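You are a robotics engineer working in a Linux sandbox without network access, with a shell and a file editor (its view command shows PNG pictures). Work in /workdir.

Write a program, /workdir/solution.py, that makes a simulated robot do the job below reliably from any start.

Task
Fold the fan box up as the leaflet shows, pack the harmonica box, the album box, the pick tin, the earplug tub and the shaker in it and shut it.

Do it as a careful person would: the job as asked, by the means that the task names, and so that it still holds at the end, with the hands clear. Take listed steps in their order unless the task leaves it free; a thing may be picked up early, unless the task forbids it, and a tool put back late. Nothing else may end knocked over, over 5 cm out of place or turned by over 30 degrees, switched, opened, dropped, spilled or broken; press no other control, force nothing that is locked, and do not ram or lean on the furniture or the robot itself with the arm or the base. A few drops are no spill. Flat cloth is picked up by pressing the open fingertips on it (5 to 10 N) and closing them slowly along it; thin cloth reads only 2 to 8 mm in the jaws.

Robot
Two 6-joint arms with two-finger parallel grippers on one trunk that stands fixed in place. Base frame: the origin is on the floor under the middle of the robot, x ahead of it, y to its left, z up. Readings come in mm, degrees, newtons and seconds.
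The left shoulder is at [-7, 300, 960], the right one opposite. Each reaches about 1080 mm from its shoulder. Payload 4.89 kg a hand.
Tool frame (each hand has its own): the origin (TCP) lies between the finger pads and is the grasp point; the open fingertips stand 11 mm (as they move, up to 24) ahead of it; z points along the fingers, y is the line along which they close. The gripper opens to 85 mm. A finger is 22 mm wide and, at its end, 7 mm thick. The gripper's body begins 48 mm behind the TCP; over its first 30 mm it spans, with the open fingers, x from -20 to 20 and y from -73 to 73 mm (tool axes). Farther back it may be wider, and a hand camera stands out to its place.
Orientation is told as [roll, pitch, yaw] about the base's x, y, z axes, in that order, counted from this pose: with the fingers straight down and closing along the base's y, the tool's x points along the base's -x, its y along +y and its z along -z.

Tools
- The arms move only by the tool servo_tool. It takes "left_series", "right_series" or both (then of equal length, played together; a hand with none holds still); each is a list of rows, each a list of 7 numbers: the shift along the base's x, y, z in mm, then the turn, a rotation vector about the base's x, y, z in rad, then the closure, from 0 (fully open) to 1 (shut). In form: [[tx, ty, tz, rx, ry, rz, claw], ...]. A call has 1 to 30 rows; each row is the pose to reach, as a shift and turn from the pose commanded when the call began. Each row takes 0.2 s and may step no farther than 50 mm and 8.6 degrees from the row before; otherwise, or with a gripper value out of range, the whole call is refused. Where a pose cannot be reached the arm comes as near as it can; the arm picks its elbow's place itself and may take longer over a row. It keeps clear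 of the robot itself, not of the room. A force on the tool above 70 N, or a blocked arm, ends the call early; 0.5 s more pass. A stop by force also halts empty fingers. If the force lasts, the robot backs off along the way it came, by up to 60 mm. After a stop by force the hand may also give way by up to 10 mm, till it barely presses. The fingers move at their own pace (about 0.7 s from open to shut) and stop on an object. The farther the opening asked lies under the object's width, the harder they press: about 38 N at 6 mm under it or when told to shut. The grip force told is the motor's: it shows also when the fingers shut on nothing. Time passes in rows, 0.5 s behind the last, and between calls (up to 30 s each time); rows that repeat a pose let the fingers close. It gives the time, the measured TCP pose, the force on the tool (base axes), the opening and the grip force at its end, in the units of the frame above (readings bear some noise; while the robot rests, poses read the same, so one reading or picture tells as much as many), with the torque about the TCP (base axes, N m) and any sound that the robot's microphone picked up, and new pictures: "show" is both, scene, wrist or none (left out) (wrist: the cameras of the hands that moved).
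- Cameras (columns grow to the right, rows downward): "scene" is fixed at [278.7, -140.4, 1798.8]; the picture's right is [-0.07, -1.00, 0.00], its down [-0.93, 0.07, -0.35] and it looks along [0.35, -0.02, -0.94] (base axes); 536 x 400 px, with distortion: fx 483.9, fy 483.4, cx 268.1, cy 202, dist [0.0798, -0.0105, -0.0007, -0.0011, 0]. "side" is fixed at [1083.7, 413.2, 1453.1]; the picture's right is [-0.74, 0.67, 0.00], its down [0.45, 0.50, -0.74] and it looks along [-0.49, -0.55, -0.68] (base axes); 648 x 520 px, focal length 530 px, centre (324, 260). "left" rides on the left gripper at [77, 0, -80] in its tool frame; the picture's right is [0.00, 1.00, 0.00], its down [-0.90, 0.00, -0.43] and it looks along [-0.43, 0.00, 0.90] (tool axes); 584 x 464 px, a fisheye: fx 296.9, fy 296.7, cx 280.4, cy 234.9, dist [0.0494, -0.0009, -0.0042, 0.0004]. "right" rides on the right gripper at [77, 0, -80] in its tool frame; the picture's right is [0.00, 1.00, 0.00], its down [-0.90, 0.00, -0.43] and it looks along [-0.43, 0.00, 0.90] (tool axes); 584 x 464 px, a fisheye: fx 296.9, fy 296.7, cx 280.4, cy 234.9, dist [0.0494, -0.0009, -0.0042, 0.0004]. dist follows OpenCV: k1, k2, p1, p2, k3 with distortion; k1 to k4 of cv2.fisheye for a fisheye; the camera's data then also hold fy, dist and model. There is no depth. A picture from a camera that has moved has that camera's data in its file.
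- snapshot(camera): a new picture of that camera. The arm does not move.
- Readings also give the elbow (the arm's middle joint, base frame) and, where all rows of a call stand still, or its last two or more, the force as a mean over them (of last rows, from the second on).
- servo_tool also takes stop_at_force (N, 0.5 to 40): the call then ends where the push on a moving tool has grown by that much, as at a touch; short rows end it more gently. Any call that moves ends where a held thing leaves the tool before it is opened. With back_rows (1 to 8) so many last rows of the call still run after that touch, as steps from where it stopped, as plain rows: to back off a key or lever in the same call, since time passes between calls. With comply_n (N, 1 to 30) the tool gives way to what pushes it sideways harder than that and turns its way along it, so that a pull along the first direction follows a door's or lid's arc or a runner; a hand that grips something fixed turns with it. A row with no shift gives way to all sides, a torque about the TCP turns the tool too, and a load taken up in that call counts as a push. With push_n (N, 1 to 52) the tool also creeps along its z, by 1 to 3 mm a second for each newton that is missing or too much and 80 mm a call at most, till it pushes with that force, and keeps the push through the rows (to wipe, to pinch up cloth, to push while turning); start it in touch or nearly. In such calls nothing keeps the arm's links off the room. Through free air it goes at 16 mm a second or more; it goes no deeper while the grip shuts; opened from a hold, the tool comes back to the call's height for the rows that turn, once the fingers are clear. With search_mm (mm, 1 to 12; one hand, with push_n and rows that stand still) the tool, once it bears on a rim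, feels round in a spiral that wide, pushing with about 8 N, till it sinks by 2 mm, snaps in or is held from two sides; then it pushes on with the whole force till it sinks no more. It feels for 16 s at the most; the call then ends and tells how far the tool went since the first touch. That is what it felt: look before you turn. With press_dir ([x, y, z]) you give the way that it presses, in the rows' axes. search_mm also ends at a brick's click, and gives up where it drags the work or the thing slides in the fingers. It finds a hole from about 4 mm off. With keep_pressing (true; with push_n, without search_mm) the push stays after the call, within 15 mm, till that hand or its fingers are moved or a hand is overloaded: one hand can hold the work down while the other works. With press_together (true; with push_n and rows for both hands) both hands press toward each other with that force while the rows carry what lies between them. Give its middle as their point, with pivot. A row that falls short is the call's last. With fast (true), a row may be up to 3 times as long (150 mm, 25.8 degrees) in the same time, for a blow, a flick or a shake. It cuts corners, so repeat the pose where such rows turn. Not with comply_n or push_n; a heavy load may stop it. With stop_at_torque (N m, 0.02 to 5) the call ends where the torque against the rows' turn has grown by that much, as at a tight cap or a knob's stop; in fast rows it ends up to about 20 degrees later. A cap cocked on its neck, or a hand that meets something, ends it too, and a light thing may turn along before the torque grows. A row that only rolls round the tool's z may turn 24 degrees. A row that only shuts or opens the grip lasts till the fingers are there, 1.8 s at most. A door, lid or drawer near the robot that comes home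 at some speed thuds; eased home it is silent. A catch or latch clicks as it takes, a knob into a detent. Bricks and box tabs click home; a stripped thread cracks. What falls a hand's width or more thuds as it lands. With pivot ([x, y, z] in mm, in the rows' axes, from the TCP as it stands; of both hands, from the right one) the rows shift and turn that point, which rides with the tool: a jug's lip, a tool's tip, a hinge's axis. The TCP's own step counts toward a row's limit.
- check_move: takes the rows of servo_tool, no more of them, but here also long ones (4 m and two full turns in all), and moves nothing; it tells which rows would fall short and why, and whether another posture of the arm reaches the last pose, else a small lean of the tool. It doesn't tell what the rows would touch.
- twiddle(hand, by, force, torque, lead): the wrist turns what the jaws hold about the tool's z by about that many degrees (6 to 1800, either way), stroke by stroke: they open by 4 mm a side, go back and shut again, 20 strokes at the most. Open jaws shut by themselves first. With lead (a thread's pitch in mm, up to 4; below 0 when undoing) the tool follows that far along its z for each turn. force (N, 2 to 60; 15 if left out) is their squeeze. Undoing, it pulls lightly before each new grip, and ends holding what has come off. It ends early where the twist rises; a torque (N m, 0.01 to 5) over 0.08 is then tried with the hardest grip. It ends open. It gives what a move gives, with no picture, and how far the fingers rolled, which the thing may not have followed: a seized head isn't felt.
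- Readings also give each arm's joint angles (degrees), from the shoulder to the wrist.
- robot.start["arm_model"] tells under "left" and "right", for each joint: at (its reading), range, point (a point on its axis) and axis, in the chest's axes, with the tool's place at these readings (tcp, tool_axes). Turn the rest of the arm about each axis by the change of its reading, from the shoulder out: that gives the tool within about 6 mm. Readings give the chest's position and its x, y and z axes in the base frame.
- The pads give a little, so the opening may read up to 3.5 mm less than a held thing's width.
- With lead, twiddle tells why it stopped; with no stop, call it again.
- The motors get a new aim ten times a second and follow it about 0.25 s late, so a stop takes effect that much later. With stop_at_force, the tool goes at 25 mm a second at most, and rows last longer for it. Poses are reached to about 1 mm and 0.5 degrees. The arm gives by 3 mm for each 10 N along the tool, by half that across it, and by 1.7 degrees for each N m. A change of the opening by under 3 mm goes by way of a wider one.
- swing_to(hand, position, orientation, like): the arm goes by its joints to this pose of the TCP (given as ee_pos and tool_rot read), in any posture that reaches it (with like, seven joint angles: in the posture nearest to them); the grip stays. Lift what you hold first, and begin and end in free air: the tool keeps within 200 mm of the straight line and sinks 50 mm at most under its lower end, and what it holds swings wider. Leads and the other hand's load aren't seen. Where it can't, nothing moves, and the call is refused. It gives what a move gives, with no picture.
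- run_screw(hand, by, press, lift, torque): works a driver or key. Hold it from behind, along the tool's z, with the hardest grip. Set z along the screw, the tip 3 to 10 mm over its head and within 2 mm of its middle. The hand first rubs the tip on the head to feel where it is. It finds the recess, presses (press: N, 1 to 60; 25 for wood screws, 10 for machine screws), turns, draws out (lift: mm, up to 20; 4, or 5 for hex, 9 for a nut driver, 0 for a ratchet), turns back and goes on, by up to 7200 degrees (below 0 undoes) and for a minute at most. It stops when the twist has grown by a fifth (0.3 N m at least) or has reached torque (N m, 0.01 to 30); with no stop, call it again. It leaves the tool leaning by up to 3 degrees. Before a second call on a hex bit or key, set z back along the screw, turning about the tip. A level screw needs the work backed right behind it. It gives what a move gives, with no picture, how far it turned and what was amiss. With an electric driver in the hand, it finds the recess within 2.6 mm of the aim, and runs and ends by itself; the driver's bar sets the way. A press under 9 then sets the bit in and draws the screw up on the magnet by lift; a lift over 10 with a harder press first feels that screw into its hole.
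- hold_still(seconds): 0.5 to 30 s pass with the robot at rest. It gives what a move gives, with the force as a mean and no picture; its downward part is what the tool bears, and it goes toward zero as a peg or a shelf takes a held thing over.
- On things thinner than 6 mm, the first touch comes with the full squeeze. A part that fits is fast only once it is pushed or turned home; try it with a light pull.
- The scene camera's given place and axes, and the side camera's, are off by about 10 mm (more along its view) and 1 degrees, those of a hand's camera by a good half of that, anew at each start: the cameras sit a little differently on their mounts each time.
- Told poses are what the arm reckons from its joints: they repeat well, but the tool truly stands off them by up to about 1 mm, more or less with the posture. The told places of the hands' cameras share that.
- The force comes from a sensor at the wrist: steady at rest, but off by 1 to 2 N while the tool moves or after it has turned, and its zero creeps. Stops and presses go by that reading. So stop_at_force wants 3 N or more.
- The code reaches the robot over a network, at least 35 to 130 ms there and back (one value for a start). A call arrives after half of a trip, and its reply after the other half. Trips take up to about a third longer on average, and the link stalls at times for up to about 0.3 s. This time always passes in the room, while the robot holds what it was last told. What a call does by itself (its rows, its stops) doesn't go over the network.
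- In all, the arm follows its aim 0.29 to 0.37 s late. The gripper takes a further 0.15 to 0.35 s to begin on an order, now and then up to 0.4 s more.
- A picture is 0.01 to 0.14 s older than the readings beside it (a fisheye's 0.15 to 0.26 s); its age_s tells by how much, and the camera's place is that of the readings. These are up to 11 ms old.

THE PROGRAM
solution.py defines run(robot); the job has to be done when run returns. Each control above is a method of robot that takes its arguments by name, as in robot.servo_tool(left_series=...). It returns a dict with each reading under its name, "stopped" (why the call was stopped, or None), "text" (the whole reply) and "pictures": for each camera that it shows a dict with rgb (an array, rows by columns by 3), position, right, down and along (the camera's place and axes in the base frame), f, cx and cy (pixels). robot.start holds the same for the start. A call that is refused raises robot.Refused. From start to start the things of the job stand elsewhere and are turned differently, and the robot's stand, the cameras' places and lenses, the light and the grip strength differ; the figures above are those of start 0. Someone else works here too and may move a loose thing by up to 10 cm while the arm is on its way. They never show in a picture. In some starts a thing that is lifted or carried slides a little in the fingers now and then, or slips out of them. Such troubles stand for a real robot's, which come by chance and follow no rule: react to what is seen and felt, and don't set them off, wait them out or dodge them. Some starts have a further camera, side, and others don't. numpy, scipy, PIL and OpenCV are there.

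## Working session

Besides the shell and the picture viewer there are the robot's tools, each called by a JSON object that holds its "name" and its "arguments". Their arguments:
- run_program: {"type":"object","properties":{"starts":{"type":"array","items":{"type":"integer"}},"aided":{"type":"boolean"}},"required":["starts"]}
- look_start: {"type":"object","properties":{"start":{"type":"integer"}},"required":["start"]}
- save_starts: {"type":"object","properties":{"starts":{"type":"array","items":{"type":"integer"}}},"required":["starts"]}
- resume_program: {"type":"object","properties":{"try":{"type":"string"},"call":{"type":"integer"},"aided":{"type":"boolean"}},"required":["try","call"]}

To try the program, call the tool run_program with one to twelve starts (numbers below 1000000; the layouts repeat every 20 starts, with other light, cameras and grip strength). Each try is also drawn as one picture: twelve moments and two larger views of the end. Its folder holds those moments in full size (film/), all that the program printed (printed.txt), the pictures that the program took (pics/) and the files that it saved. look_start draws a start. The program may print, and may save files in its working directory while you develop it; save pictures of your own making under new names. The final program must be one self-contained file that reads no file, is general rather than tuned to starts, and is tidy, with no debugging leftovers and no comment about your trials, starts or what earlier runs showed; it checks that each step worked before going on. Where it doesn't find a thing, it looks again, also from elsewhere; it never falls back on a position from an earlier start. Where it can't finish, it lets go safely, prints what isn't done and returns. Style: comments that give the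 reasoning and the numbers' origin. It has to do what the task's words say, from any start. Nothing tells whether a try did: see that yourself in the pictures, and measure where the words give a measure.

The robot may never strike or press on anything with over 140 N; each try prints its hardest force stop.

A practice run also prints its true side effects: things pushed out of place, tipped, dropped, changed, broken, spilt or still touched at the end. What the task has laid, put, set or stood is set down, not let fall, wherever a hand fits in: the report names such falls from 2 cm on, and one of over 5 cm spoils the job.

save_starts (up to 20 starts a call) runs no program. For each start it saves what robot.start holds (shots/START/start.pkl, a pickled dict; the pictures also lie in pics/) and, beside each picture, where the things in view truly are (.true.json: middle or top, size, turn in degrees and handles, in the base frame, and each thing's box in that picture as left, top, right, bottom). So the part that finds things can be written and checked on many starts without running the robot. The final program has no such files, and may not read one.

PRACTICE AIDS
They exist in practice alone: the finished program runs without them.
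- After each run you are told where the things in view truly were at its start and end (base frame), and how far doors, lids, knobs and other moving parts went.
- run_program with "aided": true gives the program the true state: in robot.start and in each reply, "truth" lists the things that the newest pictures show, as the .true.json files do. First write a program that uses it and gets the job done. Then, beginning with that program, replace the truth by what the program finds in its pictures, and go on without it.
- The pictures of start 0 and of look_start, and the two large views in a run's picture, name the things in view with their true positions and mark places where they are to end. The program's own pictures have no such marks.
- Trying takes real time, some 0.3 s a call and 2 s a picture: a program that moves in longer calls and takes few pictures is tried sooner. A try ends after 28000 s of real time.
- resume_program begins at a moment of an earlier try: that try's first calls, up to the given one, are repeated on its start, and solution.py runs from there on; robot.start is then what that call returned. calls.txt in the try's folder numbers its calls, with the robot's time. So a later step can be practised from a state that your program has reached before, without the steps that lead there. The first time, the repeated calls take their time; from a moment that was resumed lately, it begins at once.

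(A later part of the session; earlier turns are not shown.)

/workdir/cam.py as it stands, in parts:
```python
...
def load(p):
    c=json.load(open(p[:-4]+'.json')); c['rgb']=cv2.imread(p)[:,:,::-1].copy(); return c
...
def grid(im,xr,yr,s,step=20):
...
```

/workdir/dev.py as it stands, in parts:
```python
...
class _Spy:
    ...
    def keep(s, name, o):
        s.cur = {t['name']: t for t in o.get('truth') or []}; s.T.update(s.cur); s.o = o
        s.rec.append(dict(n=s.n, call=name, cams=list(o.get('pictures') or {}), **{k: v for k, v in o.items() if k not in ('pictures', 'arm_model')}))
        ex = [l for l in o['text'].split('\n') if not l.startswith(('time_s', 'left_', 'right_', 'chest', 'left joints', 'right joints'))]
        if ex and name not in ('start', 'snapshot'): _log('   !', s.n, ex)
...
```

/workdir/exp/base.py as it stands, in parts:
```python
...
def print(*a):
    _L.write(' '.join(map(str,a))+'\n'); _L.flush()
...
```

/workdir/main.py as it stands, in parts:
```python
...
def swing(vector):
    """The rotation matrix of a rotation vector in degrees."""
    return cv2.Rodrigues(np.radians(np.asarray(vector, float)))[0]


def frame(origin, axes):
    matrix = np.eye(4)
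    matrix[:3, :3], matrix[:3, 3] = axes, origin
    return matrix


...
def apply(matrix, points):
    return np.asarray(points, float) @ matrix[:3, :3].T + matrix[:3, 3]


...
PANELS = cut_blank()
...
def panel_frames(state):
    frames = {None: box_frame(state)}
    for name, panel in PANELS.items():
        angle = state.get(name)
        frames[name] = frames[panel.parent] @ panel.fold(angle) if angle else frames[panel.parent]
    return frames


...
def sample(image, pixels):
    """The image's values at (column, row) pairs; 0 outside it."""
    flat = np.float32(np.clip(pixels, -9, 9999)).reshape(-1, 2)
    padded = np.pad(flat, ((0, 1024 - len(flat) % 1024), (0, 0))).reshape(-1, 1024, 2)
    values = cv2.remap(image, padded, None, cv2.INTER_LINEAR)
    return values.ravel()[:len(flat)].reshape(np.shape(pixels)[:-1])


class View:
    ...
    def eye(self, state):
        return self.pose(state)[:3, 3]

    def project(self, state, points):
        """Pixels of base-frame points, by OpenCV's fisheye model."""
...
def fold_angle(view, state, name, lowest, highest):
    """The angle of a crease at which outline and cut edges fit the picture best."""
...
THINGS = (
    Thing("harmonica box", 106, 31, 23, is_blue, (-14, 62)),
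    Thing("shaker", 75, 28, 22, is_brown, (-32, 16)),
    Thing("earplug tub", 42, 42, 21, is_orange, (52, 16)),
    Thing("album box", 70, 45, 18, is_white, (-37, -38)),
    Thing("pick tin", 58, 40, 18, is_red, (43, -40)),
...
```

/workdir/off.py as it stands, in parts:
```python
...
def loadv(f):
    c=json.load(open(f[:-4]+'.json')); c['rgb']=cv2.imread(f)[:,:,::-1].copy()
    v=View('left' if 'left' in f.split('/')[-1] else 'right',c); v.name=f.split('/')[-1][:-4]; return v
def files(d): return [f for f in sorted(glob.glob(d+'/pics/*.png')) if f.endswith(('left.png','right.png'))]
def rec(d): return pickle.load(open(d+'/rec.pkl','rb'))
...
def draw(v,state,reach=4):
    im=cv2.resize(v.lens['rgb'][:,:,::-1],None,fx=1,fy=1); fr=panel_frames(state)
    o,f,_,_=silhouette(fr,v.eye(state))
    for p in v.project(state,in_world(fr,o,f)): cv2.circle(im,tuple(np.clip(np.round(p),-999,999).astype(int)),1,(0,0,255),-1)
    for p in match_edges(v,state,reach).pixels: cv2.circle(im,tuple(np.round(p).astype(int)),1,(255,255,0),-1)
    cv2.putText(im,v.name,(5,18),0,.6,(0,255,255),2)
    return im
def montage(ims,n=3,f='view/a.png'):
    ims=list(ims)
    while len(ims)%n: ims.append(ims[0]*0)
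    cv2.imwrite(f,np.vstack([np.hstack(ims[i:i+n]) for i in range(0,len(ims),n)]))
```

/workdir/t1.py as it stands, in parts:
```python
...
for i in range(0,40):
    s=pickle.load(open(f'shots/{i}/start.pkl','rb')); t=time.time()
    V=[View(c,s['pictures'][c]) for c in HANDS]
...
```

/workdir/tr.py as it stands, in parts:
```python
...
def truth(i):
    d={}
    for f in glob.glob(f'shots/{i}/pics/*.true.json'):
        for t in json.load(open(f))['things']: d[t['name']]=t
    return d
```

View /workdir/runs/028_start12/film.png

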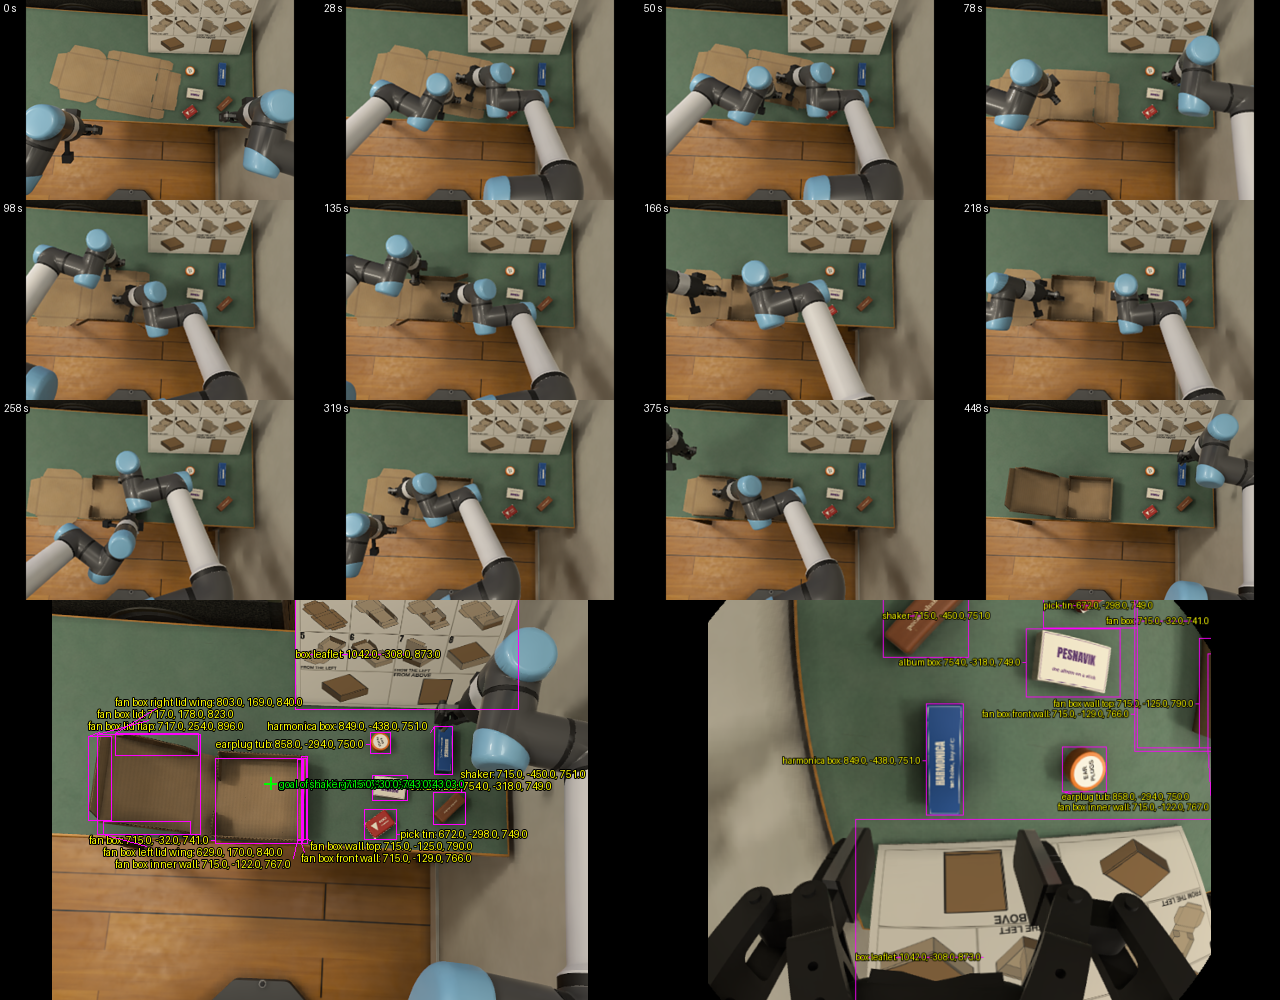

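```bash
cd /workdir
cat > t6.py <<'E'
from off import *
s=pickle.load(open('shots/12/start.pkl','rb'))
m=s['arm_model']; print(m.keys()); 
for k,v in m['right'].items():
    if k=='joints':
        for j in v: print(j)
    else: print(k,v)
print({k:v for k,v in s.items() if 'chest' in k})
R=rec('runs/028_start12')
for n in (186,188,190): print(R[n]['right_joint angles'],R[n]['right_elbow'],R[n]['right_ee_pos'])
ims=[]
for i in range(20):
    im=cv2.imread(glob.glob(f'shots/{i}/pics/*scene.png')[0]); im=cv2.resize(im,(300,225)); cv2.putText(im,str(i),(5,20),0,.7,(0,255,255),2); ims.append(im)
montage(ims,5)
E
python3 t6.py
```

```text
dict_keys(['left', 'right'])
at [-14.65, 9.49, 0.0, 100.92, 110.43, 89.99, -14.64]
range [[-170.0, 170.0], [-95.0, 112.0], [0.0, 0.0], [2.0, 164.0], [-66.0, 273.0], [-170.0, 170.0], [-175.0, 175.0]]
point [[60.0, -420.0, 0.0], [94.9, -286.5, 0.0], [94.9, -286.5, 0.0], [129.6, -431.0, 419.2], [485.0, -523.9, 282.4], [517.1, -401.0, 282.4], [613.9, -426.3, 182.4]]
axis [[0.0, 0.0, 1.0], [0.2529, 0.9675, 0.0], [0.0, 0.0, 0.0], [0.2529, 0.9675, 0.0], [-0.2529, -0.9675, 0.0], [-0.9675, 0.2529, -0.0003], [0.0003, 0.0001, -1.0]]
slides [False, False, False, False, False, False, False]
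tcp [614.0, -426.3, 40.4]
tool_axes [[-1.0, 0.0001, -0.0003], [0.0001, 1.0, 0.0001], [0.0003, 0.0001, -1.0]]
{'chest position': [0.0, -0.0, 960.0], 'chest axes': [[1.0, 0.0, 0.0], [0.0, 1.0, 0.0], [0.0, 0.0, 1.0]]}
[-10.9, 47.8, 0.0, 64.9, 112.8, 90.0, -8.9] [370.0, -473.1, 1245.1] [848.7, -434.6, 852.9]
[-10.9, 49.1, 0.0, 65.9, 115.1, 90.0, -8.9] [377.3, -474.0, 1238.0] [848.2, -434.7, 830.8]
[-10.9, 45.0, 0.0, 61.3, 106.3, 90.0, -8.9] [356.0, -470.1, 1261.0] [847.9, -434.7, 908.8]
```

View /workdir/view/a.png

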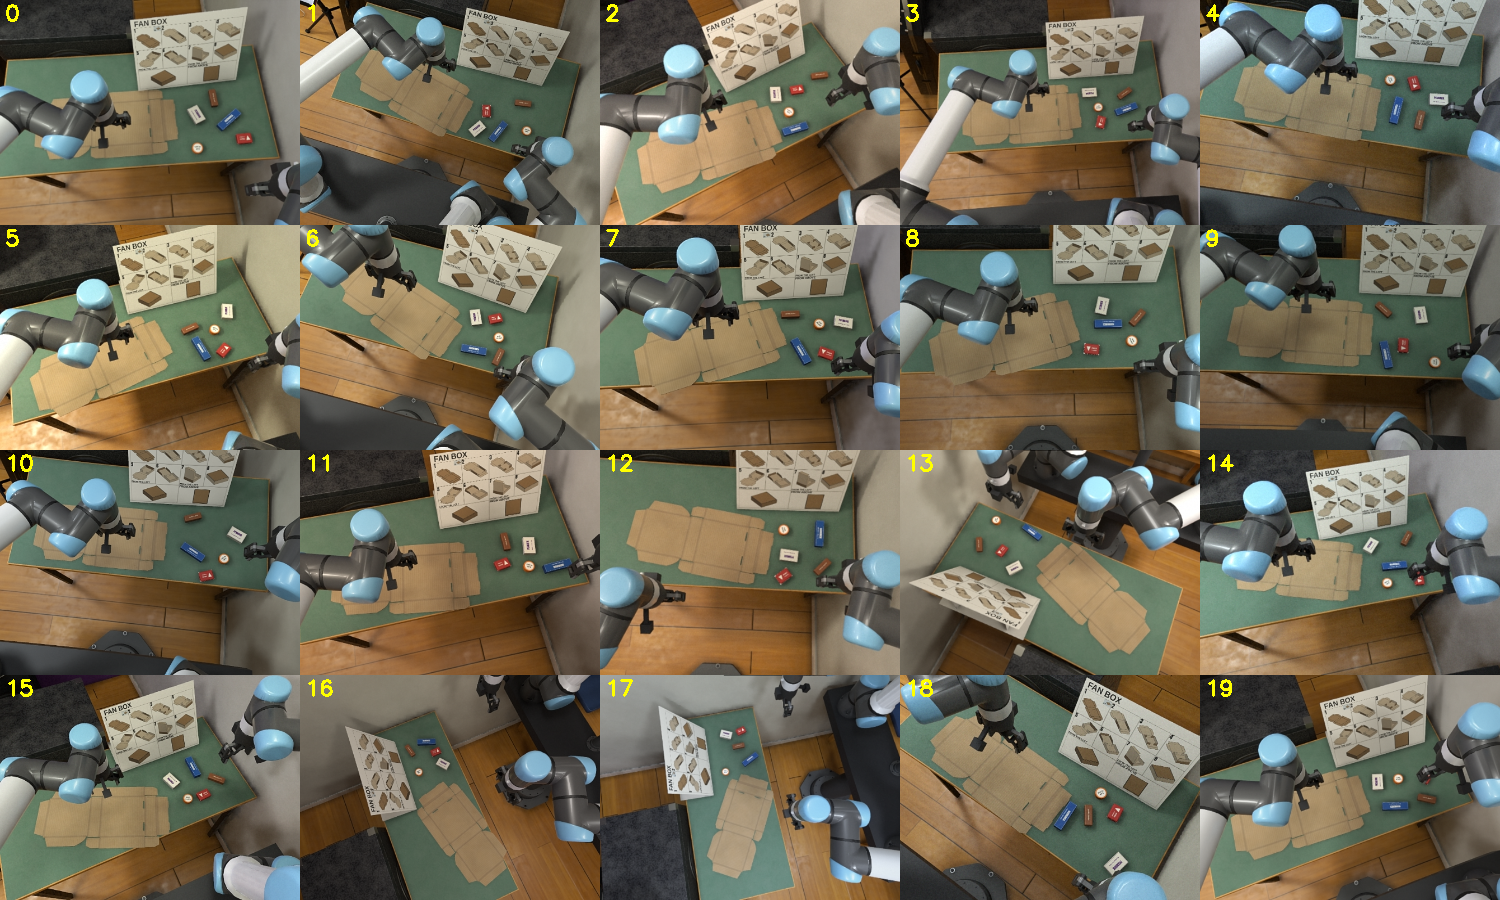

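```bash
cd /workdir && cat cam.py | head -40; cat > t6.py <<'E'
from off import *
import cam
def proj(c,P):
    R=np.array([c['right'],c['down'],c['along']]); q=(P-np.array(c['position']))@R.T
    K=np.array([[c['f'],0,c['cx']],[0,c.get('fy',c['f']),c['cy']],[0,0,1.]])
    return cv2.projectPoints(q.reshape(-1,3),np.zeros(3),np.zeros(3),K,np.array(c.get('dist',[0]*5),float))[0].reshape(P.shape[:-1]+(2,))
ims=[]
for i in range(20):
    f=glob.glob(f'shots/{i}/pics/*scene.png')[0]; c=json.load(open(f[:-4]+'.json')); im=cv2.imread(f)
    v=loadv(f); T={t['name']:t for t in json.load(open(f[:-4]+'.true.json'))} if isinstance(json.load(open(f[:-4]+'.true.json')),list) else None
    xs,ys=np.arange(300,1100,5.),np.arange(-900,800,2.)
    g=sample(v.table,proj(c,grid(xs,ys,[740]).reshape(len(xs),len(ys),3))).mean(0)
    ok=np.where(g>0.3*g.max())[0]
    s=pickle.load(open(f'shots/{i}/start.pkl','rb'))
    it=[(n[:3],int(t['centre'][0]),int(t['centre'][1])) for n,t in T.items() if n in [x.name for x in THINGS]]
    print(i,'table y',ys[ok[0]],ys[ok[-1]],'box',T.get('fan box',{}).get('centre'),'leaf',T.get('box leaflet',{}).get('centre'),'R',s['right_ee_pos'][:2],min(it,key=lambda t:t[2]))
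    xs,ys=np.arange(900,100,-5.),np.arange(-500,-1000,-2.)
    r=cv2.remap(im,np.float32(proj(c,grid(xs,ys,[0]).reshape(len(xs),len(ys),3))),None,cv2.INTER_LINEAR)
    for k in range(0,250,50): cv2.line(r,(k,150),(k,160),(0,0,255),1)
    cv2.putText(r,str(i),(5,20),0,.7,(0,255,255),2); ims.append(r)
montage(ims,5)
E
python3 t6.py
```

```text
import numpy as np, cv2, json
def project(c,P):
    P=np.asarray(P,float); d=P-np.asarray(c['position'])
    x=d@np.asarray(c['right']); y=d@np.asarray(c['down']); z=d@np.asarray(c['along'])
    k=c.get('dist'); m=c.get('model')
    if m=='fisheye':
        r=np.hypot(x,y)+1e-9; t=np.arctan2(r,z); t2=t*t
        s=t*(1+t2*(k[0]+t2*(k[1]+t2*(k[2]+t2*k[3]))))/r
        u,v=x*s,y*s
    else:
        u,v=x/z,y/z
        if k is not None:
            r2=u*u+v*v; s=1+r2*(k[0]+r2*(k[1]+r2*k[4]))
            u,v=u*s+2*k[2]*u*v+k[3]*(r2+2*u*u), v*s+k[2]*(r2+2*v*v)+2*k[3]*u*v
    return np.stack([c['f']*u+c['cx'],c.get('fy',c['f'])*v+c['cy']],-1)
def load(p):
    c=json.load(open(p[:-4]+'.json')); c['rgb']=cv2.imread(p)[:,:,::-1].copy(); return c
def ortho(c,org,yaw,xr,yr,z,s):
    # rows: box x, cols: box y
    xs=np.arange(xr[0],xr[1],1/s); ys=np.arange(yr[0],yr[1],1/s)
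    X,Y=np.meshgrid(xs,ys,indexing='ij'); a=np.radians(yaw)
    P=np.stack([org[0]+X*np.cos(a)-Y*np.sin(a),org[1]+X*np.sin(a)+Y*np.cos(a),X*0+z],-1)
    uv=project(c,P).astype(np.float32)
    return cv2.remap(c['rgb'],uv[...,0],uv[...,1],cv2.INTER_CUBIC)
def grid(im,xr,yr,s,step=20):
    im=np.ascontiguousarray(im[:,:,::-1])
    for x in range(int(np.ceil(xr[0]/step))*step,int(xr[1]),step):
        for y in range(int(np.ceil(yr[0]/step))*step,int(yr[1]),step):
            cv2.circle(im,(int((y-yr[0])*s),int((x-xr[0])*s)),1,(255,0,0),-1)
        cv2.putText(im,str(x),(2,int((x-xr[0])*s)+4),0,.4,(255,255,255),1)
    for y in range(int(np.ceil(yr[0]/step))*step,int(yr[1]),step):
        cv2.putText(im,str(y),(int((y-yr[0])*s)-12,12),0,.4,(255,255,255),1)
    return imTraceback (most recent call last):
  File "/workdir/t6.py", line 15, in <module>
    it=[(n[:3],int(t['centre'][0]),int(t['centre'][1])) for n,t in T.items() if n in [x.name for x in THINGS]]
                                                                   ^^^^^^^
AttributeError: 'NoneType' object has no attribute 'items'
```

View /workdir/view/a.png

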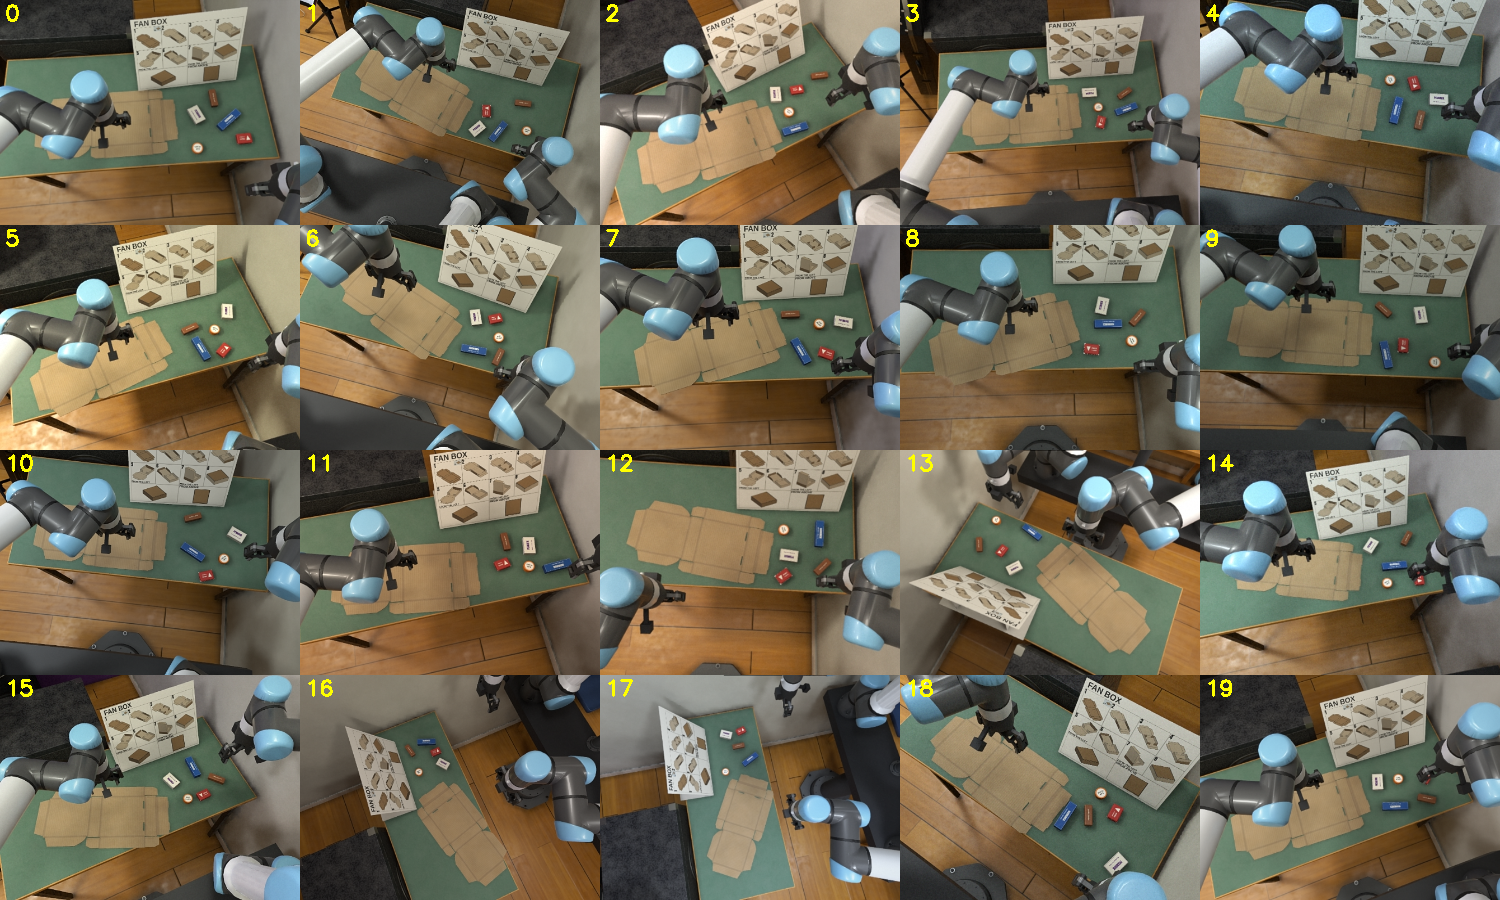

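```bash
cd /workdir && python3 - <<'E'
import json,glob
j=json.load(open(glob.glob('shots/0/pics/*scene.true.json')[0])); print(list(j)[:5])
s=open('t6.py').read()
a=s.index("T={t['name']"); b=s.index("\n",a)
s=s[:a]+"j=json.load(open(f[:-4]+'.true.json')); T={t['name']:t for L in j.values() if isinstance(L,list) for t in L if isinstance(t,dict)}"+s[b:]
open('t6.py','w').write(s)
E
python3 t6.py
```

```text
['time_s', 'things']
0 table y -648.0 418.0 box [650.0, -57.0, 741.0] leaf None R [333.1, -451.7] ('pic', 547, -512)
1 table y -630.0 462.0 box [506.0, 14.0, 741.0] leaf None R [350.6, -438.2] ('ear', 488, -469)
2 table y -682.0 406.0 box [559.0, -60.0, 741.0] leaf None R [435.2, -433.0] ('sha', 639, -542)
3 table y -608.0 478.0 box [577.0, 20.0, 741.0] leaf None R [408.4, -383.6] ('sha', 647, -404)
4 table y -588.0 488.0 box [551.0, 7.0, 741.0] leaf None R [474.3, -415.2] ('alb', 619, -421)
5 table y -692.0 392.0 box [624.0, -41.0, 741.0] leaf None R [365.0, -472.1] ('alb', 691, -538)
6 table y -576.0 492.0 box [569.0, -2.0, 741.0] leaf None R [368.8, -422.0] ('sha', 486, -394)
7 table y -572.0 484.0 box [634.0, -21.0, 741.0] leaf None R [419.6, -371.1] ('alb', 687, -465)
8 table y -574.0 526.0 box [614.0, 41.0, 741.0] leaf None R [431.4, -358.2] ('sha', 664, -400)
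9 table y -620.0 460.0 box [541.0, -44.0, 741.0] leaf None R [373.8, -495.8] ('ear', 423, -482)
10 table y -630.0 444.0 box [634.0, 1.0, 741.0] leaf None R [504.2, -486.2] ('alb', 694, -497)
11 table y -584.0 498.0 box [668.0, 19.0, 741.0] leaf None R [481.3, -413.8] ('har', 602, -483)
12 table y -538.0 480.0 box [789.0, -48.0, 741.0] leaf None R [614.2, -426.2] ('sha', 715, -450)
13 table y -662.0 416.0 box [545.0, -38.0, 741.0] leaf None R [418.7, -432.6] ('sha', 578, -554)
14 table y -574.0 514.0 box [669.0, 19.0, 741.0] leaf None R [447.5, -337.8] ('sha', 732, -410)
15 table y -632.0 434.0 box [518.0, -50.0, 741.0] leaf None R [457.5, -476.7] ('sha', 515, -510)
16 table y -586.0 488.0 box [782.0, 56.0, 741.0] leaf None R [440.1, -347.5] ('har', 741, -410)
17 table y -588.0 512.0 box [800.0, 46.0, 741.0] leaf None R [515.7, -387.3] ('pic', 725, -435)
18 table y -576.0 444.0 box [556.0, -6.0, 741.0] leaf None R [358.3, -430.6] ('alb', 510, -461)
19 table y -606.0 482.0 box [566.0, 29.0, 741.0] leaf None R [440.5, -346.6] ('pic', 531, -445)
```

View /workdir/view/a.png

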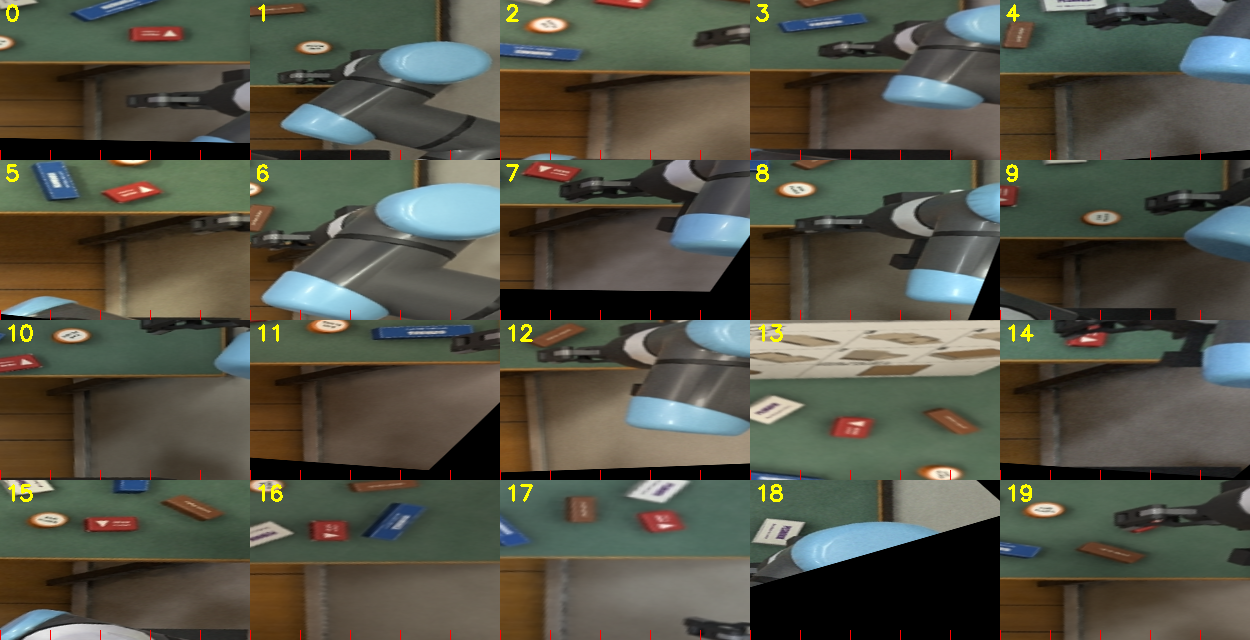

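```bash
cd /workdir && cat >> off.py <<'E'
def run_files(d):
    ns=[r['n'] for r in rec(d) if r['call']=='snapshot']; fs=[f for f in files(d) if '/000_' not in f]
    assert len(ns)==len(fs),(len(ns),len(fs)); return dict(zip(ns,fs))
def marks(d): return pickle.load(open(d+'/views.pkl','rb'))
def fk(m,q):
    M=np.eye(4); out=[]
    for p,a,at,x in zip(m['point'],m['axis'],m['at'],q):
        out.append((apply(M,p)+(0,0,960),M[:3,:3]@a))
        R=swing(np.array(a)*(x-at)); M=M@frame(p-R@p,R)
    return out
E
cat > t6.py <<'E'
from off import *
for d in sorted(glob.glob('runs/02[78]*')):
    i=int(d.split('start')[1]); m=pickle.load(open(f'shots/{i}/start.pkl','rb'))['arm_model']['right']
    R=rec(d); F=run_files(d); V,_=marks(d)
    w=[(fk(m,r['right_joint angles'])[4][0][1],r['n'],r['right_ee_pos'][1],r['right_joint angles'][0]) for r in R if 'right_joint angles' in r]
    ends=[]
    for e in V:
        if e[0]!='things': continue
        v=loadv(F[e[1]]); st=e[2]; xs,ys=e[3]+np.arange(20,300,10.),np.arange(-850,-300,2.)
        g=sample(v.table,v.project(st,grid(xs,ys,[st['z']]).reshape(len(xs),len(ys),3))).mean(0)
        ends.append(int(ys[np.argmax(g>0.3*g.max())]))
    print(d,np.array(min(w)),'start',round(w[0][0]),ends)
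E
python3 t6.py
```

```text
runs/027_start1 [-542.8  211.  -469.2  -24.7] start -496 [-626, -626, -626, -384, -626, -384, -626, -392, -626, -394, -564, -390, -508, -388]
runs/027_start17 [-488.4    0.  -387.3  -12.9] start -488 [-574, -574, -574]
runs/027_start2 [-614.3  197.  -540.5  -24.8] start -511 [-676, -676, -674, -676, -398, -616, -388, -676, -388, -642, -390, -672, -384, -674, -398]
runs/027_start3 [-509.   193.  -405.7  -11.7] start -477 [-576, -576, -576, -384, -576, -380, -576, -398, -538, -396, -576, -400, -574, -384]
runs/028_start12 [-541.2  189.  -434.7  -10.9] start -524 [-576, -576, -576, -420, -576]
runs/028_start13 [-617.2  192.  -554.4  -29.3] start -509 [-676, -676, -676, -366, -672, -358, -676, -358, -676, -358, -440, -358, -674, -400, -674, -402]
runs/028_start17 [-536.5  257.  -434.8  -13. ] start -488 [-574, -574, -574, -574, -398, -482, -398, -574, -396, -360, -396, -414, -394, -574, -398, -576, -396]
runs/028_start2 [-614.   198.  -541.2  -24.8] start -511 [-676, -676, -676, -396, -620, -390, -676, -390, -644, -390, -674, -388, -674, -404, -444, -410]
```

```bash
cd /workdir && cat > ll <<'E'
#!/bin/bash
# ll RUN START FROM TO [keep-regex]: log lines of these calls, angles filtered
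cd /workdir; awk -v a=$3 -v b=$4 '{n=($1 ~ /^[0-9]+$/)?$1:(($1=="STEP")?$3:$2); if(n+0>0)c=n+0; if(c>=a&&c<=b)print}' runs/$1_start$2/log.txt | python3 -c "
import sys,re
for l in sys.stdin:
    l=re.sub(r' ([A-Z]+)=-?\d+',lambda m:m[0] if re.fullmatch('${5:-X}',m[1]) else '',l); l=re.sub(r' t=\d+','',l); print(re.sub(' +',' ',l.rstrip()).replace('[ ','[')[:200])"
E
chmod +x ll; ./ll 028 13 203 218; echo; ./ll 028 17 15 40 'LS|L.E'; echo; ./ll 028 12 128 141 'LW|LID|BW'; ./ll 028 12 22 29 'LS|L.E'; echo;  ./ll 028 17 99 116 'FW|WT|IW'
```

```text
203 pick_up:1134 R[-58. -498. 89.9] g62 F[0.1 -0.1 -0.1] | box[475, -42, 741] 1
 THINGS 204 pick_up:1135 har- sha- ear[-0.6 0.4] alb[114.4 -201.6] pic-
205 pick_up:1140 R[-58.2 -497.3 55.4] g62 F[0.1 0.7 0. ] | box[475, -42, 741] 1
206 pick_up:1141 R[-58.5 -497.5 5.1] g62 F[-0.3 -0.2 0.1] | box[475, -42, 741] 1
207 pick_up:1143 R[-58.7 -497.6 7. ] g41 F[-0.2 -0.5 -0.2] | box[475, -42, 741] 1
 ! 208 ['stopped in row 23 (right hand): the held thing left the tool; the commanded pose is now the measured one']
208 carry_in:1166 R[51.8 -116.1 68.3] g13 F[0.2 -0.2 -0.5] | box[475, -42, 741] 1
209 pack:1181 R[20.3 -10.3 130. ] g0 F[-0.4 -0.1 -0.1] | box[475, -42, 741] 1
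 TRACK 210 pack:1181 True 113/0.97 113/0.97 err [-1.4 -0.5 0.5 0.1]
 THINGS 210 pack:1181 har[-1.6 0.6] sha[-2.1 -0.4] ear[-1.6 0.1] alb[-2.6 1.6] pic-
211 pick_up:1134 R[50.4 -158.4 89.7] g62 F[-0.1 -0.6 -0.3] | box[475, -42, 741] 1
 THINGS 212 pick_up:1135 har- sha[-1.1 4.6] ear[-2.1 0.1] alb[-2.1 1.6] pic[-3.6 -0.4]
213 pick_up:1140 R[49.7 -157.3 54.3] g62 F[-0.1 -0.3 -0.1] | box[475, -42, 741] 1
214 pick_up:1141 R[49.8 -158.1 4.6] g62 F[-0.1 0.1 -0.2] | box[475, -42, 741] 1
215 pick_up:1143 R[49.7 -158. 7.3] g41 F[-0.2 0.3 -0.7] | box[475, -42, 741] 1
216 carry_in:1166 R[52.5 15.5 69.4] g41 F[-0.3 0.5 -0.5] | box[475, -42, 741] 1
 TRACK 217 carry_in:1167 True 108/0.99 108/0.99 err [-2.1 -0.6 0.5 0. ]
218 carry_in:1168 R[52.7 15.2 56.6] g41 F[-0.4 0.2 -0.3] | box[475, -42, 741] 1

15 hold_down:794 R[9.8 -9.5 14. ] g0 F[-0.8 3.2 -0.5] | box[800, 46, 741] -29
16 hold_down:797 R[9.9 -9.5 3.2] g0 F[-4.8 -1.7 26.6] | box[800, 46, 741] -29
17 fold_side:878 L[-25.3 69.6 120.6] g0 F[0.3 -0.7 -1.8] R[9.9 -9.5 3.2] g0 F[-4.6 -1.4 26.8] | box[800, 46, 741] -29
 TRACK 18 fold_side:878 True 245/0.99 245/0.99 err [0.8 2.7 0.3 -0. ]
19 lift_edge:830 L[-86.7 9.5 8.7] g0 F[0.1 -0.4 -1.3] R[9.8 -10.9 3.2] g0 F[-4.5 -1.1 27. ] | box[800, 46, 741] -29
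20 lift_edge:831 L[-86.5 10.3 1.9] g0 F[-1.8 -0.7 3.7] R[9.8 -10.9 3.2] g0 F[-4.2 -1. 26.3] | box[800, 47, 741] -29
21 lift_edge:834 L[-156.8 10. 0.2] g0 F[0.2 -0.4 -2. ] R[9.9 -10.8 3.1] g0 F[-4.6 -1.5 26.8] | box[800, 47, 741] -29
22 lift_edge:838 L[-147.5 10.9 0.1] g0 F[-18.4 0.8 3.3] R[11.2 -11.1 3.1] g0 F[5.7 0.5 25. ] | box[802, 45, 741] -29
23 lift_edge:841 L[-127. 10.3 28.7] g0 F[-0.1 -0.5 -2.1] R[12.2 -11.2 3.2] g0 F[7.6 0.1 25.3] | box[805, 44, 741] -30
24 lift_edge:844 L[-159.4 10.2 2.1] g0 F[0.3 -0.3 -1.5] R[12.1 -11.2 3.1] g0 F[0.2 -0.6 25.9] | box[805, 44, 741] -30
25 lift_edge:834 L[-156.6 9.5 -0. ] g0 F[-0.1 -0.5 -2. ] R[12.1 -11.2 3.1] g0 F[0.1 -0.8 25.8] | box[805, 44, 741] -30
26 lift_edge:838 L[-144.4 10.3 0.3] g0 F[-11.3 0.6 -0.2] R[12.1 -11.2 3.2] g0 F[8.1 3.6 24.3] | box[805, 44, 741] -30
27 lift_edge:841 L[-132.5 11.1 28.7] g0 F[-25.4 0.6 10.5] R[13.6 -11.3 3.3] g0 F[13.4 2.9 22.9] | LS=37 box[807, 43, 741] -30
28 lift_edge:844 L[-159.8 9.9 2.3] g0 F[-0.7 -0.6 -1.7] R[13.5 -11.2 3.3] g0 F[2.7 0.8 25.4] | LS=13 box[807, 43, 741] -30
29 fold_up:865 L[-68.5 10. 18.8] g0 F[-9.3 -0.4 12.2] R[15.1 -11.4 3.3] g0 F[7.8 1.8 23.7] | LS=142 LFE=-15 LBE=-15 box[810, 41, 741] -30
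31 fold_up:868 L[-124.2 10.1 74. ] g0 F[-0.4 -0.8 -1.6] R[14.9 -11.3 3.3] g0 F[6.4 1.1 24.6] | LS=86 LFE=-12 LBE=-12 box[810, 41, 741] -30
32 fold_up:870 L[-24.9 69.9 119.5] g0 F[-0. -0.7 -1.5] R[14.7 -11.2 3.3] g0 F[5.7 1.2 24.8] | LS=86 LFE=-12 LBE=-12 box[810, 41, 741] -30
 TRACK 33 fold_up:870 True 211/0.84 244/0.99 err [0.1 1.5 0.3 -0.1]
 ANGLE 33 ('side', -1) 120.0 true 86.2 WRONG
34 seek:768 R[136.8 -348.7 200.2] g0 F[-0.3 -0.3 0. ] | LS=86 LFE=-12 LBE=-12 box[807, 42, 741] -31
 THINGS 35 seek:770 har[-2.1 0.5] sha[-1.6 1.5] ear- alb[-2.6 1.5] pic[-1.1 2.5]
36 seek:768 R[167.4 -261.5 200. ] g0 F[-0.3 0.3 0. ] | LS=86 LFE=-12 LBE=-12 box[807, 42, 741] -31
 THINGS 37 seek:770 ear[-1.1 1.1]
38 slide_box:893 L[-10. 60.1 120.6] g0 F[-0.1 -1.1 -4. ] | LS=86 LFE=-12 LBE=-12 box[807, 42, 741] -31
 TRACK 39 slide_box:893 True 218/1.00 219/1.00 err [-0.2 1.2 0.3 -0.2]
40 slide_box:897 L[-92.6 20.2 18.4] g40 F[0.6 -0.9 -5.8] | LS=86 LFE=-12 LBE=-12 box[807, 42, 741] -31

128 hold_down:797 R[9.4 235.5 2.9] g0 F[-6.9 -3.9 25.6] | box[710, -29, 742] 0
129 fold_wings_and_flap:1038 L[-30.3 320. 113.7] g0 F[0.1 0.1 -0. ] R[9.4 235.5 2.9] g0 F[-6.8 -3.7 26.1] | box[710, -29, 742] 0
 TRACK 130 fold_wings_and_flap:1038 True 47/0.98 47/0.98 err [0.7 2.3 0.8 0.2]
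131 lift_edge:830 L[-82.1 247.6 8.3] g0 F[0.2 0.3 0.3] R[8.8 233.4 2.9] g0 F[-6.6 -3.4 26.3] | box[710, -29, 742] 0
132 lift_edge:831 L[-82.2 247.5 1.5] g0 F[-1.7 0.4 6.4] R[8.8 233.4 2.9] g0 F[-5.9 -3.1 25.6] | box[710, -29, 742] 0
133 lift_edge:834 L[-144.4 247.2 -1.3] g0 F[0.1 0.1 -0.1] R[8.9 233.5 2.9] g0 F[-6.4 -3.5 25.6] | box[710, -29, 742] 0
134 lift_edge:838 L[-135.9 248.1 -1.7] g0 F[-18.9 0.6 4. ] R[10.7 233.3 3. ] g0 F[8.4 0.2 22.1] | LW=-1 box[711, -30, 742] 0
135 lift_edge:841 L[-124.7 248.3 20.7] g0 F[-21.3 2.4 5. ] R[12.3 232.3 3.2] g0 F[12.2 -0.9 21.9] | LW=33 box[713, -30, 742] -1
136 lift_edge:844 L[-146.8 248.3 0.9] g0 F[0.1 -0. -0.1] R[12.3 232.3 3.1] g0 F[2. -3.4 24.4] | LW=11 box[713, -30, 742] -1
137 fold_up:865 L[-68.6 247.7 13.1] g0 F[-1.1 0.2 7.1] R[15.2 232.3 3.1] g0 F[10.1 -1.3 22.7] | LW=149 box[716, -31, 742] -1
139 fold_up:868 L[-120.1 247.5 72.9] g0 F[0.2 0.1 -0.8] R[14.8 232.4 3.1] g0 F[9.4 -1.5 22.5] | LW=88 box[715, -31, 742] -1
140 fold_up:870 L[-30.2 320.2 114. ] g0 F[0.2 -0.1 -0.1] R[14.7 232.4 3.1] g0 F[8.7 -1.7 23.4] | LW=88 box[715, -31, 742] -1
 TRACK 141 fold_up:870 True 87/0.97 88/0.98 err [0.5 2. 0.8 0.1]
 ANGLE 141 ('wing', -1) 86.0 true 87.5
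22 lift_edge:838 L[-147.8 10. -1.1] g0 F[-17.3 2.3 4.3] R[11.1 -11. 3. ] g0 F[7.5 -1.8 26.5] | box[792, -48, 741] -8
23 lift_edge:841 L[-134.4 9.8 30.7] g0 F[-22.5 4.7 12.9] R[12.9 -11.4 3.1] g0 F[13.4 -1.4 25.2] | LS=42 box[794, -49, 741] -9
24 lift_edge:844 L[-158.9 9.5 1.4] g0 F[0. -0.1 0.7] R[12.8 -11.3 3.1] g0 F[2.1 -4.3 27.3] | LS=16 box[794, -49, 741] -9
25 fold_up:865 L[-70.2 9.1 19.6] g0 F[-14.9 1.4 17.7] R[13.6 -11.4 3.2] g0 F[5.8 -3.8 26.3] | LS=146 LFE=-23 LBE=-23 box[794, -49, 741] -9
27 fold_up:868 L[-124.4 10. 73.1] g0 F[0.3 -0.1 -0.5] R[13.6 -11.2 3.2] g0 F[3.7 -3.6 27.7] | LS=91 LFE=-30 LBE=-30 box[795, -49, 741] -9
28 fold_up:870 L[-25.3 69.6 119.1] g0 F[0.3 -0.1 0.3] R[13.5 -11.2 3.2] g0 F[3.6 -3.7 27.8] | LS=91 LFE=-30 LBE=-30 box[794, -49, 741] -9
 TRACK 29 fold_up:870 True 275/0.99 275/0.99 err [0.2 0.4 0.8 0.3]
 ANGLE 29 ('side', -1) 120.0 true 90.9 WRONG

99 roll_front_wall:976 L[0.9 45.7 3.1] g0 F[-2. 2.5 29.4] R[0.5 -68.9 72.8] g0 F[0.4 -2.6 2.5] | FW=91 WT=18 IW=40 box[712, 75, 741] 0
100 roll_front_wall:982 L[0.9 45.7 3.1] g0 F[-1.4 2.2 29. ] R[0.6 -92.3 73.5] g50 F[-1.1 -0.8 2.8] | FW=91 WT=17 IW=38 box[712, 75, 741] 0
101 roll_front_wall:982 L[0.9 45.7 3.1] g0 F[-1.5 2.1 28.8] R[0.5 -84. 54.5] g51 F[0. -0.1 4.4] | FW=91 WT=22 IW=67 box[712, 75, 741] 0
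102 roll_front_wall:982 L[0.9 45.7 3.1] g0 F[-1.5 2.3 28.8] R[0.7 -80.5 44.3] g43 F[0. 0.5 5.3] | FW=91 WT=22 IW=87 box[712, 75, 741] 0
103 roll_front_wall:982 L[0.9 45.7 3.1] g0 F[-0.7 2. 28.2] R[0.5 -80.1 37.9] g36 F[-3.2 1.8 15. ] | FW=89 WT=20 IW=103 box[712, 75, 741] 0
 ! 104 ['stopped in row 4 (right hand): the held thing left the tool; the commanded pose is now the measured one']
105 roll_front_wall:982 L[1.2 45.5 3.2] g0 F[-4.7 2.8 33.7] R[0.1 -85.9 24.9] g26 F[-1.2 4.5 3.5] | FW=90 WT=27 IW=118 box[712, 72, 741] 0
106 roll_front_wall:987 L[1.3 45.4 3.1] g0 F[-2.6 1.3 34. ] R[0.1 -88.6 21.3] g20 F[-1.3 4. 6.8] | FW=90 WT=33 IW=124 box[712, 72, 741] 0
107 roll_front_wall:987 L[1.3 45.4 3.1] g0 F[-2.9 1.4 34.2] R[0.3 -90.4 20.7] g17 F[-1.1 2.6 2.7] | FW=90 WT=40 IW=124 box[712, 72, 741] 0
108 roll_front_wall:987 L[1.3 45.4 3.1] g0 F[-3.3 1.2 34.6] R[0.3 -92.5 20.4] g12 F[1.9 5.6 0.2] | FW=91 WT=49 IW=124 box[712, 72, 741] 0
109 roll_front_wall:987 L[1.3 45.3 3.1] g0 F[-3.7 1.2 35. ] R[0.3 -94. 20.7] g9 F[2.9 2. -2.1] | FW=91 WT=57 IW=122 box[712, 72, 742] 0
110 seat_tabs:1011 L[1.6 45.1 3.1] g0 F[-1.7 0.3 33.9] R[59.4 -92.6 24.5] g12 F[-2.9 3. 0.5] | FW=90 WT=48 IW=123 box[712, 72, 741] 0
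111 seat_tabs:1012 L[-69.8 -92.5 59.1] g0 F[-0. -1.8 -4.6] | FW=90 WT=50 IW=122 box[713, 71, 741] 0
 ! 112 ['stopped in row 9 (right hand): the held thing left the tool; the commanded pose is now the measured one']
113 seat_tabs:1015 L[-69.7 -91.6 52. ] g0 F[-4.8 1.1 22. ] | FW=90 WT=70 IW=105 box[713, 70, 742] 0
114 seat_tabs:1016 L[-69.6 -91.3 51.9] g0 F[-4.2 2.4 22. ] R[61. -94.8 23.2] g10 F[-0.4 -2.9 1. ] | FW=90 WT=71 IW=109 box[712, 71, 742] 1
 ! 115 ['heard: click, click']
115 seat_tabs:1017 L[-69.1 -91.8 50.7] g0 F[-3.8 1.3 19.6] R[60. -94.2 23.5] g14 F[-0.4 0.2 -0.4] | FW=90 WT=83 IW=96 box[712, 71, 743] 1
116 seat_tabs:1020 L[-69. -92. 50.7] g0 F[-3.4 1. 19.2] R[59.9 -94.1 23.4] g30 F[-0.3 0. -0.2] | FW=90 WT=83 IW=96 box[712, 71, 743] 1
```

```bash
cd /workdir && cat > t7.py <<'E'
from off import *
ims=[]
for d,n in (('028_start12',29),('028_start17',33),('028_start12',155),('028_start17',287),('028_start13',204),('028_start12',130)):
    d='runs/'+d; F=run_files(d); V,_=marks(d)
    c=[e for e in V if e[1]==n] or [e for e in V if abs(e[1]-n)<3]
    e=c[-1]; v=loadv(F[e[1]]); st=e[2]; im=v.lens['rgb'][:,:,::-1].copy()
    if e[0]=='angle':
        for a,col in ((90,(0,255,255)),(fold_angle(v,st,e[3],*(e[4] or (0,120))),(0,0,255))):
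            for p in v.project(st,apply(panel_frames({**st,e[3]:a})[e[3]],PANELS[e[3]].rim[::2])): cv2.circle(im,tuple(np.clip(np.round(p),-999,999).astype(int)),1,col,-1)
    if e[0]=='track': im=draw(v,st)
    ims.append(cv2.resize(im,None,fx=.8,fy=.8,interpolation=cv2.INTER_AREA))
montage(ims)
E
python3 t7.py
```

```text
(no output)
```

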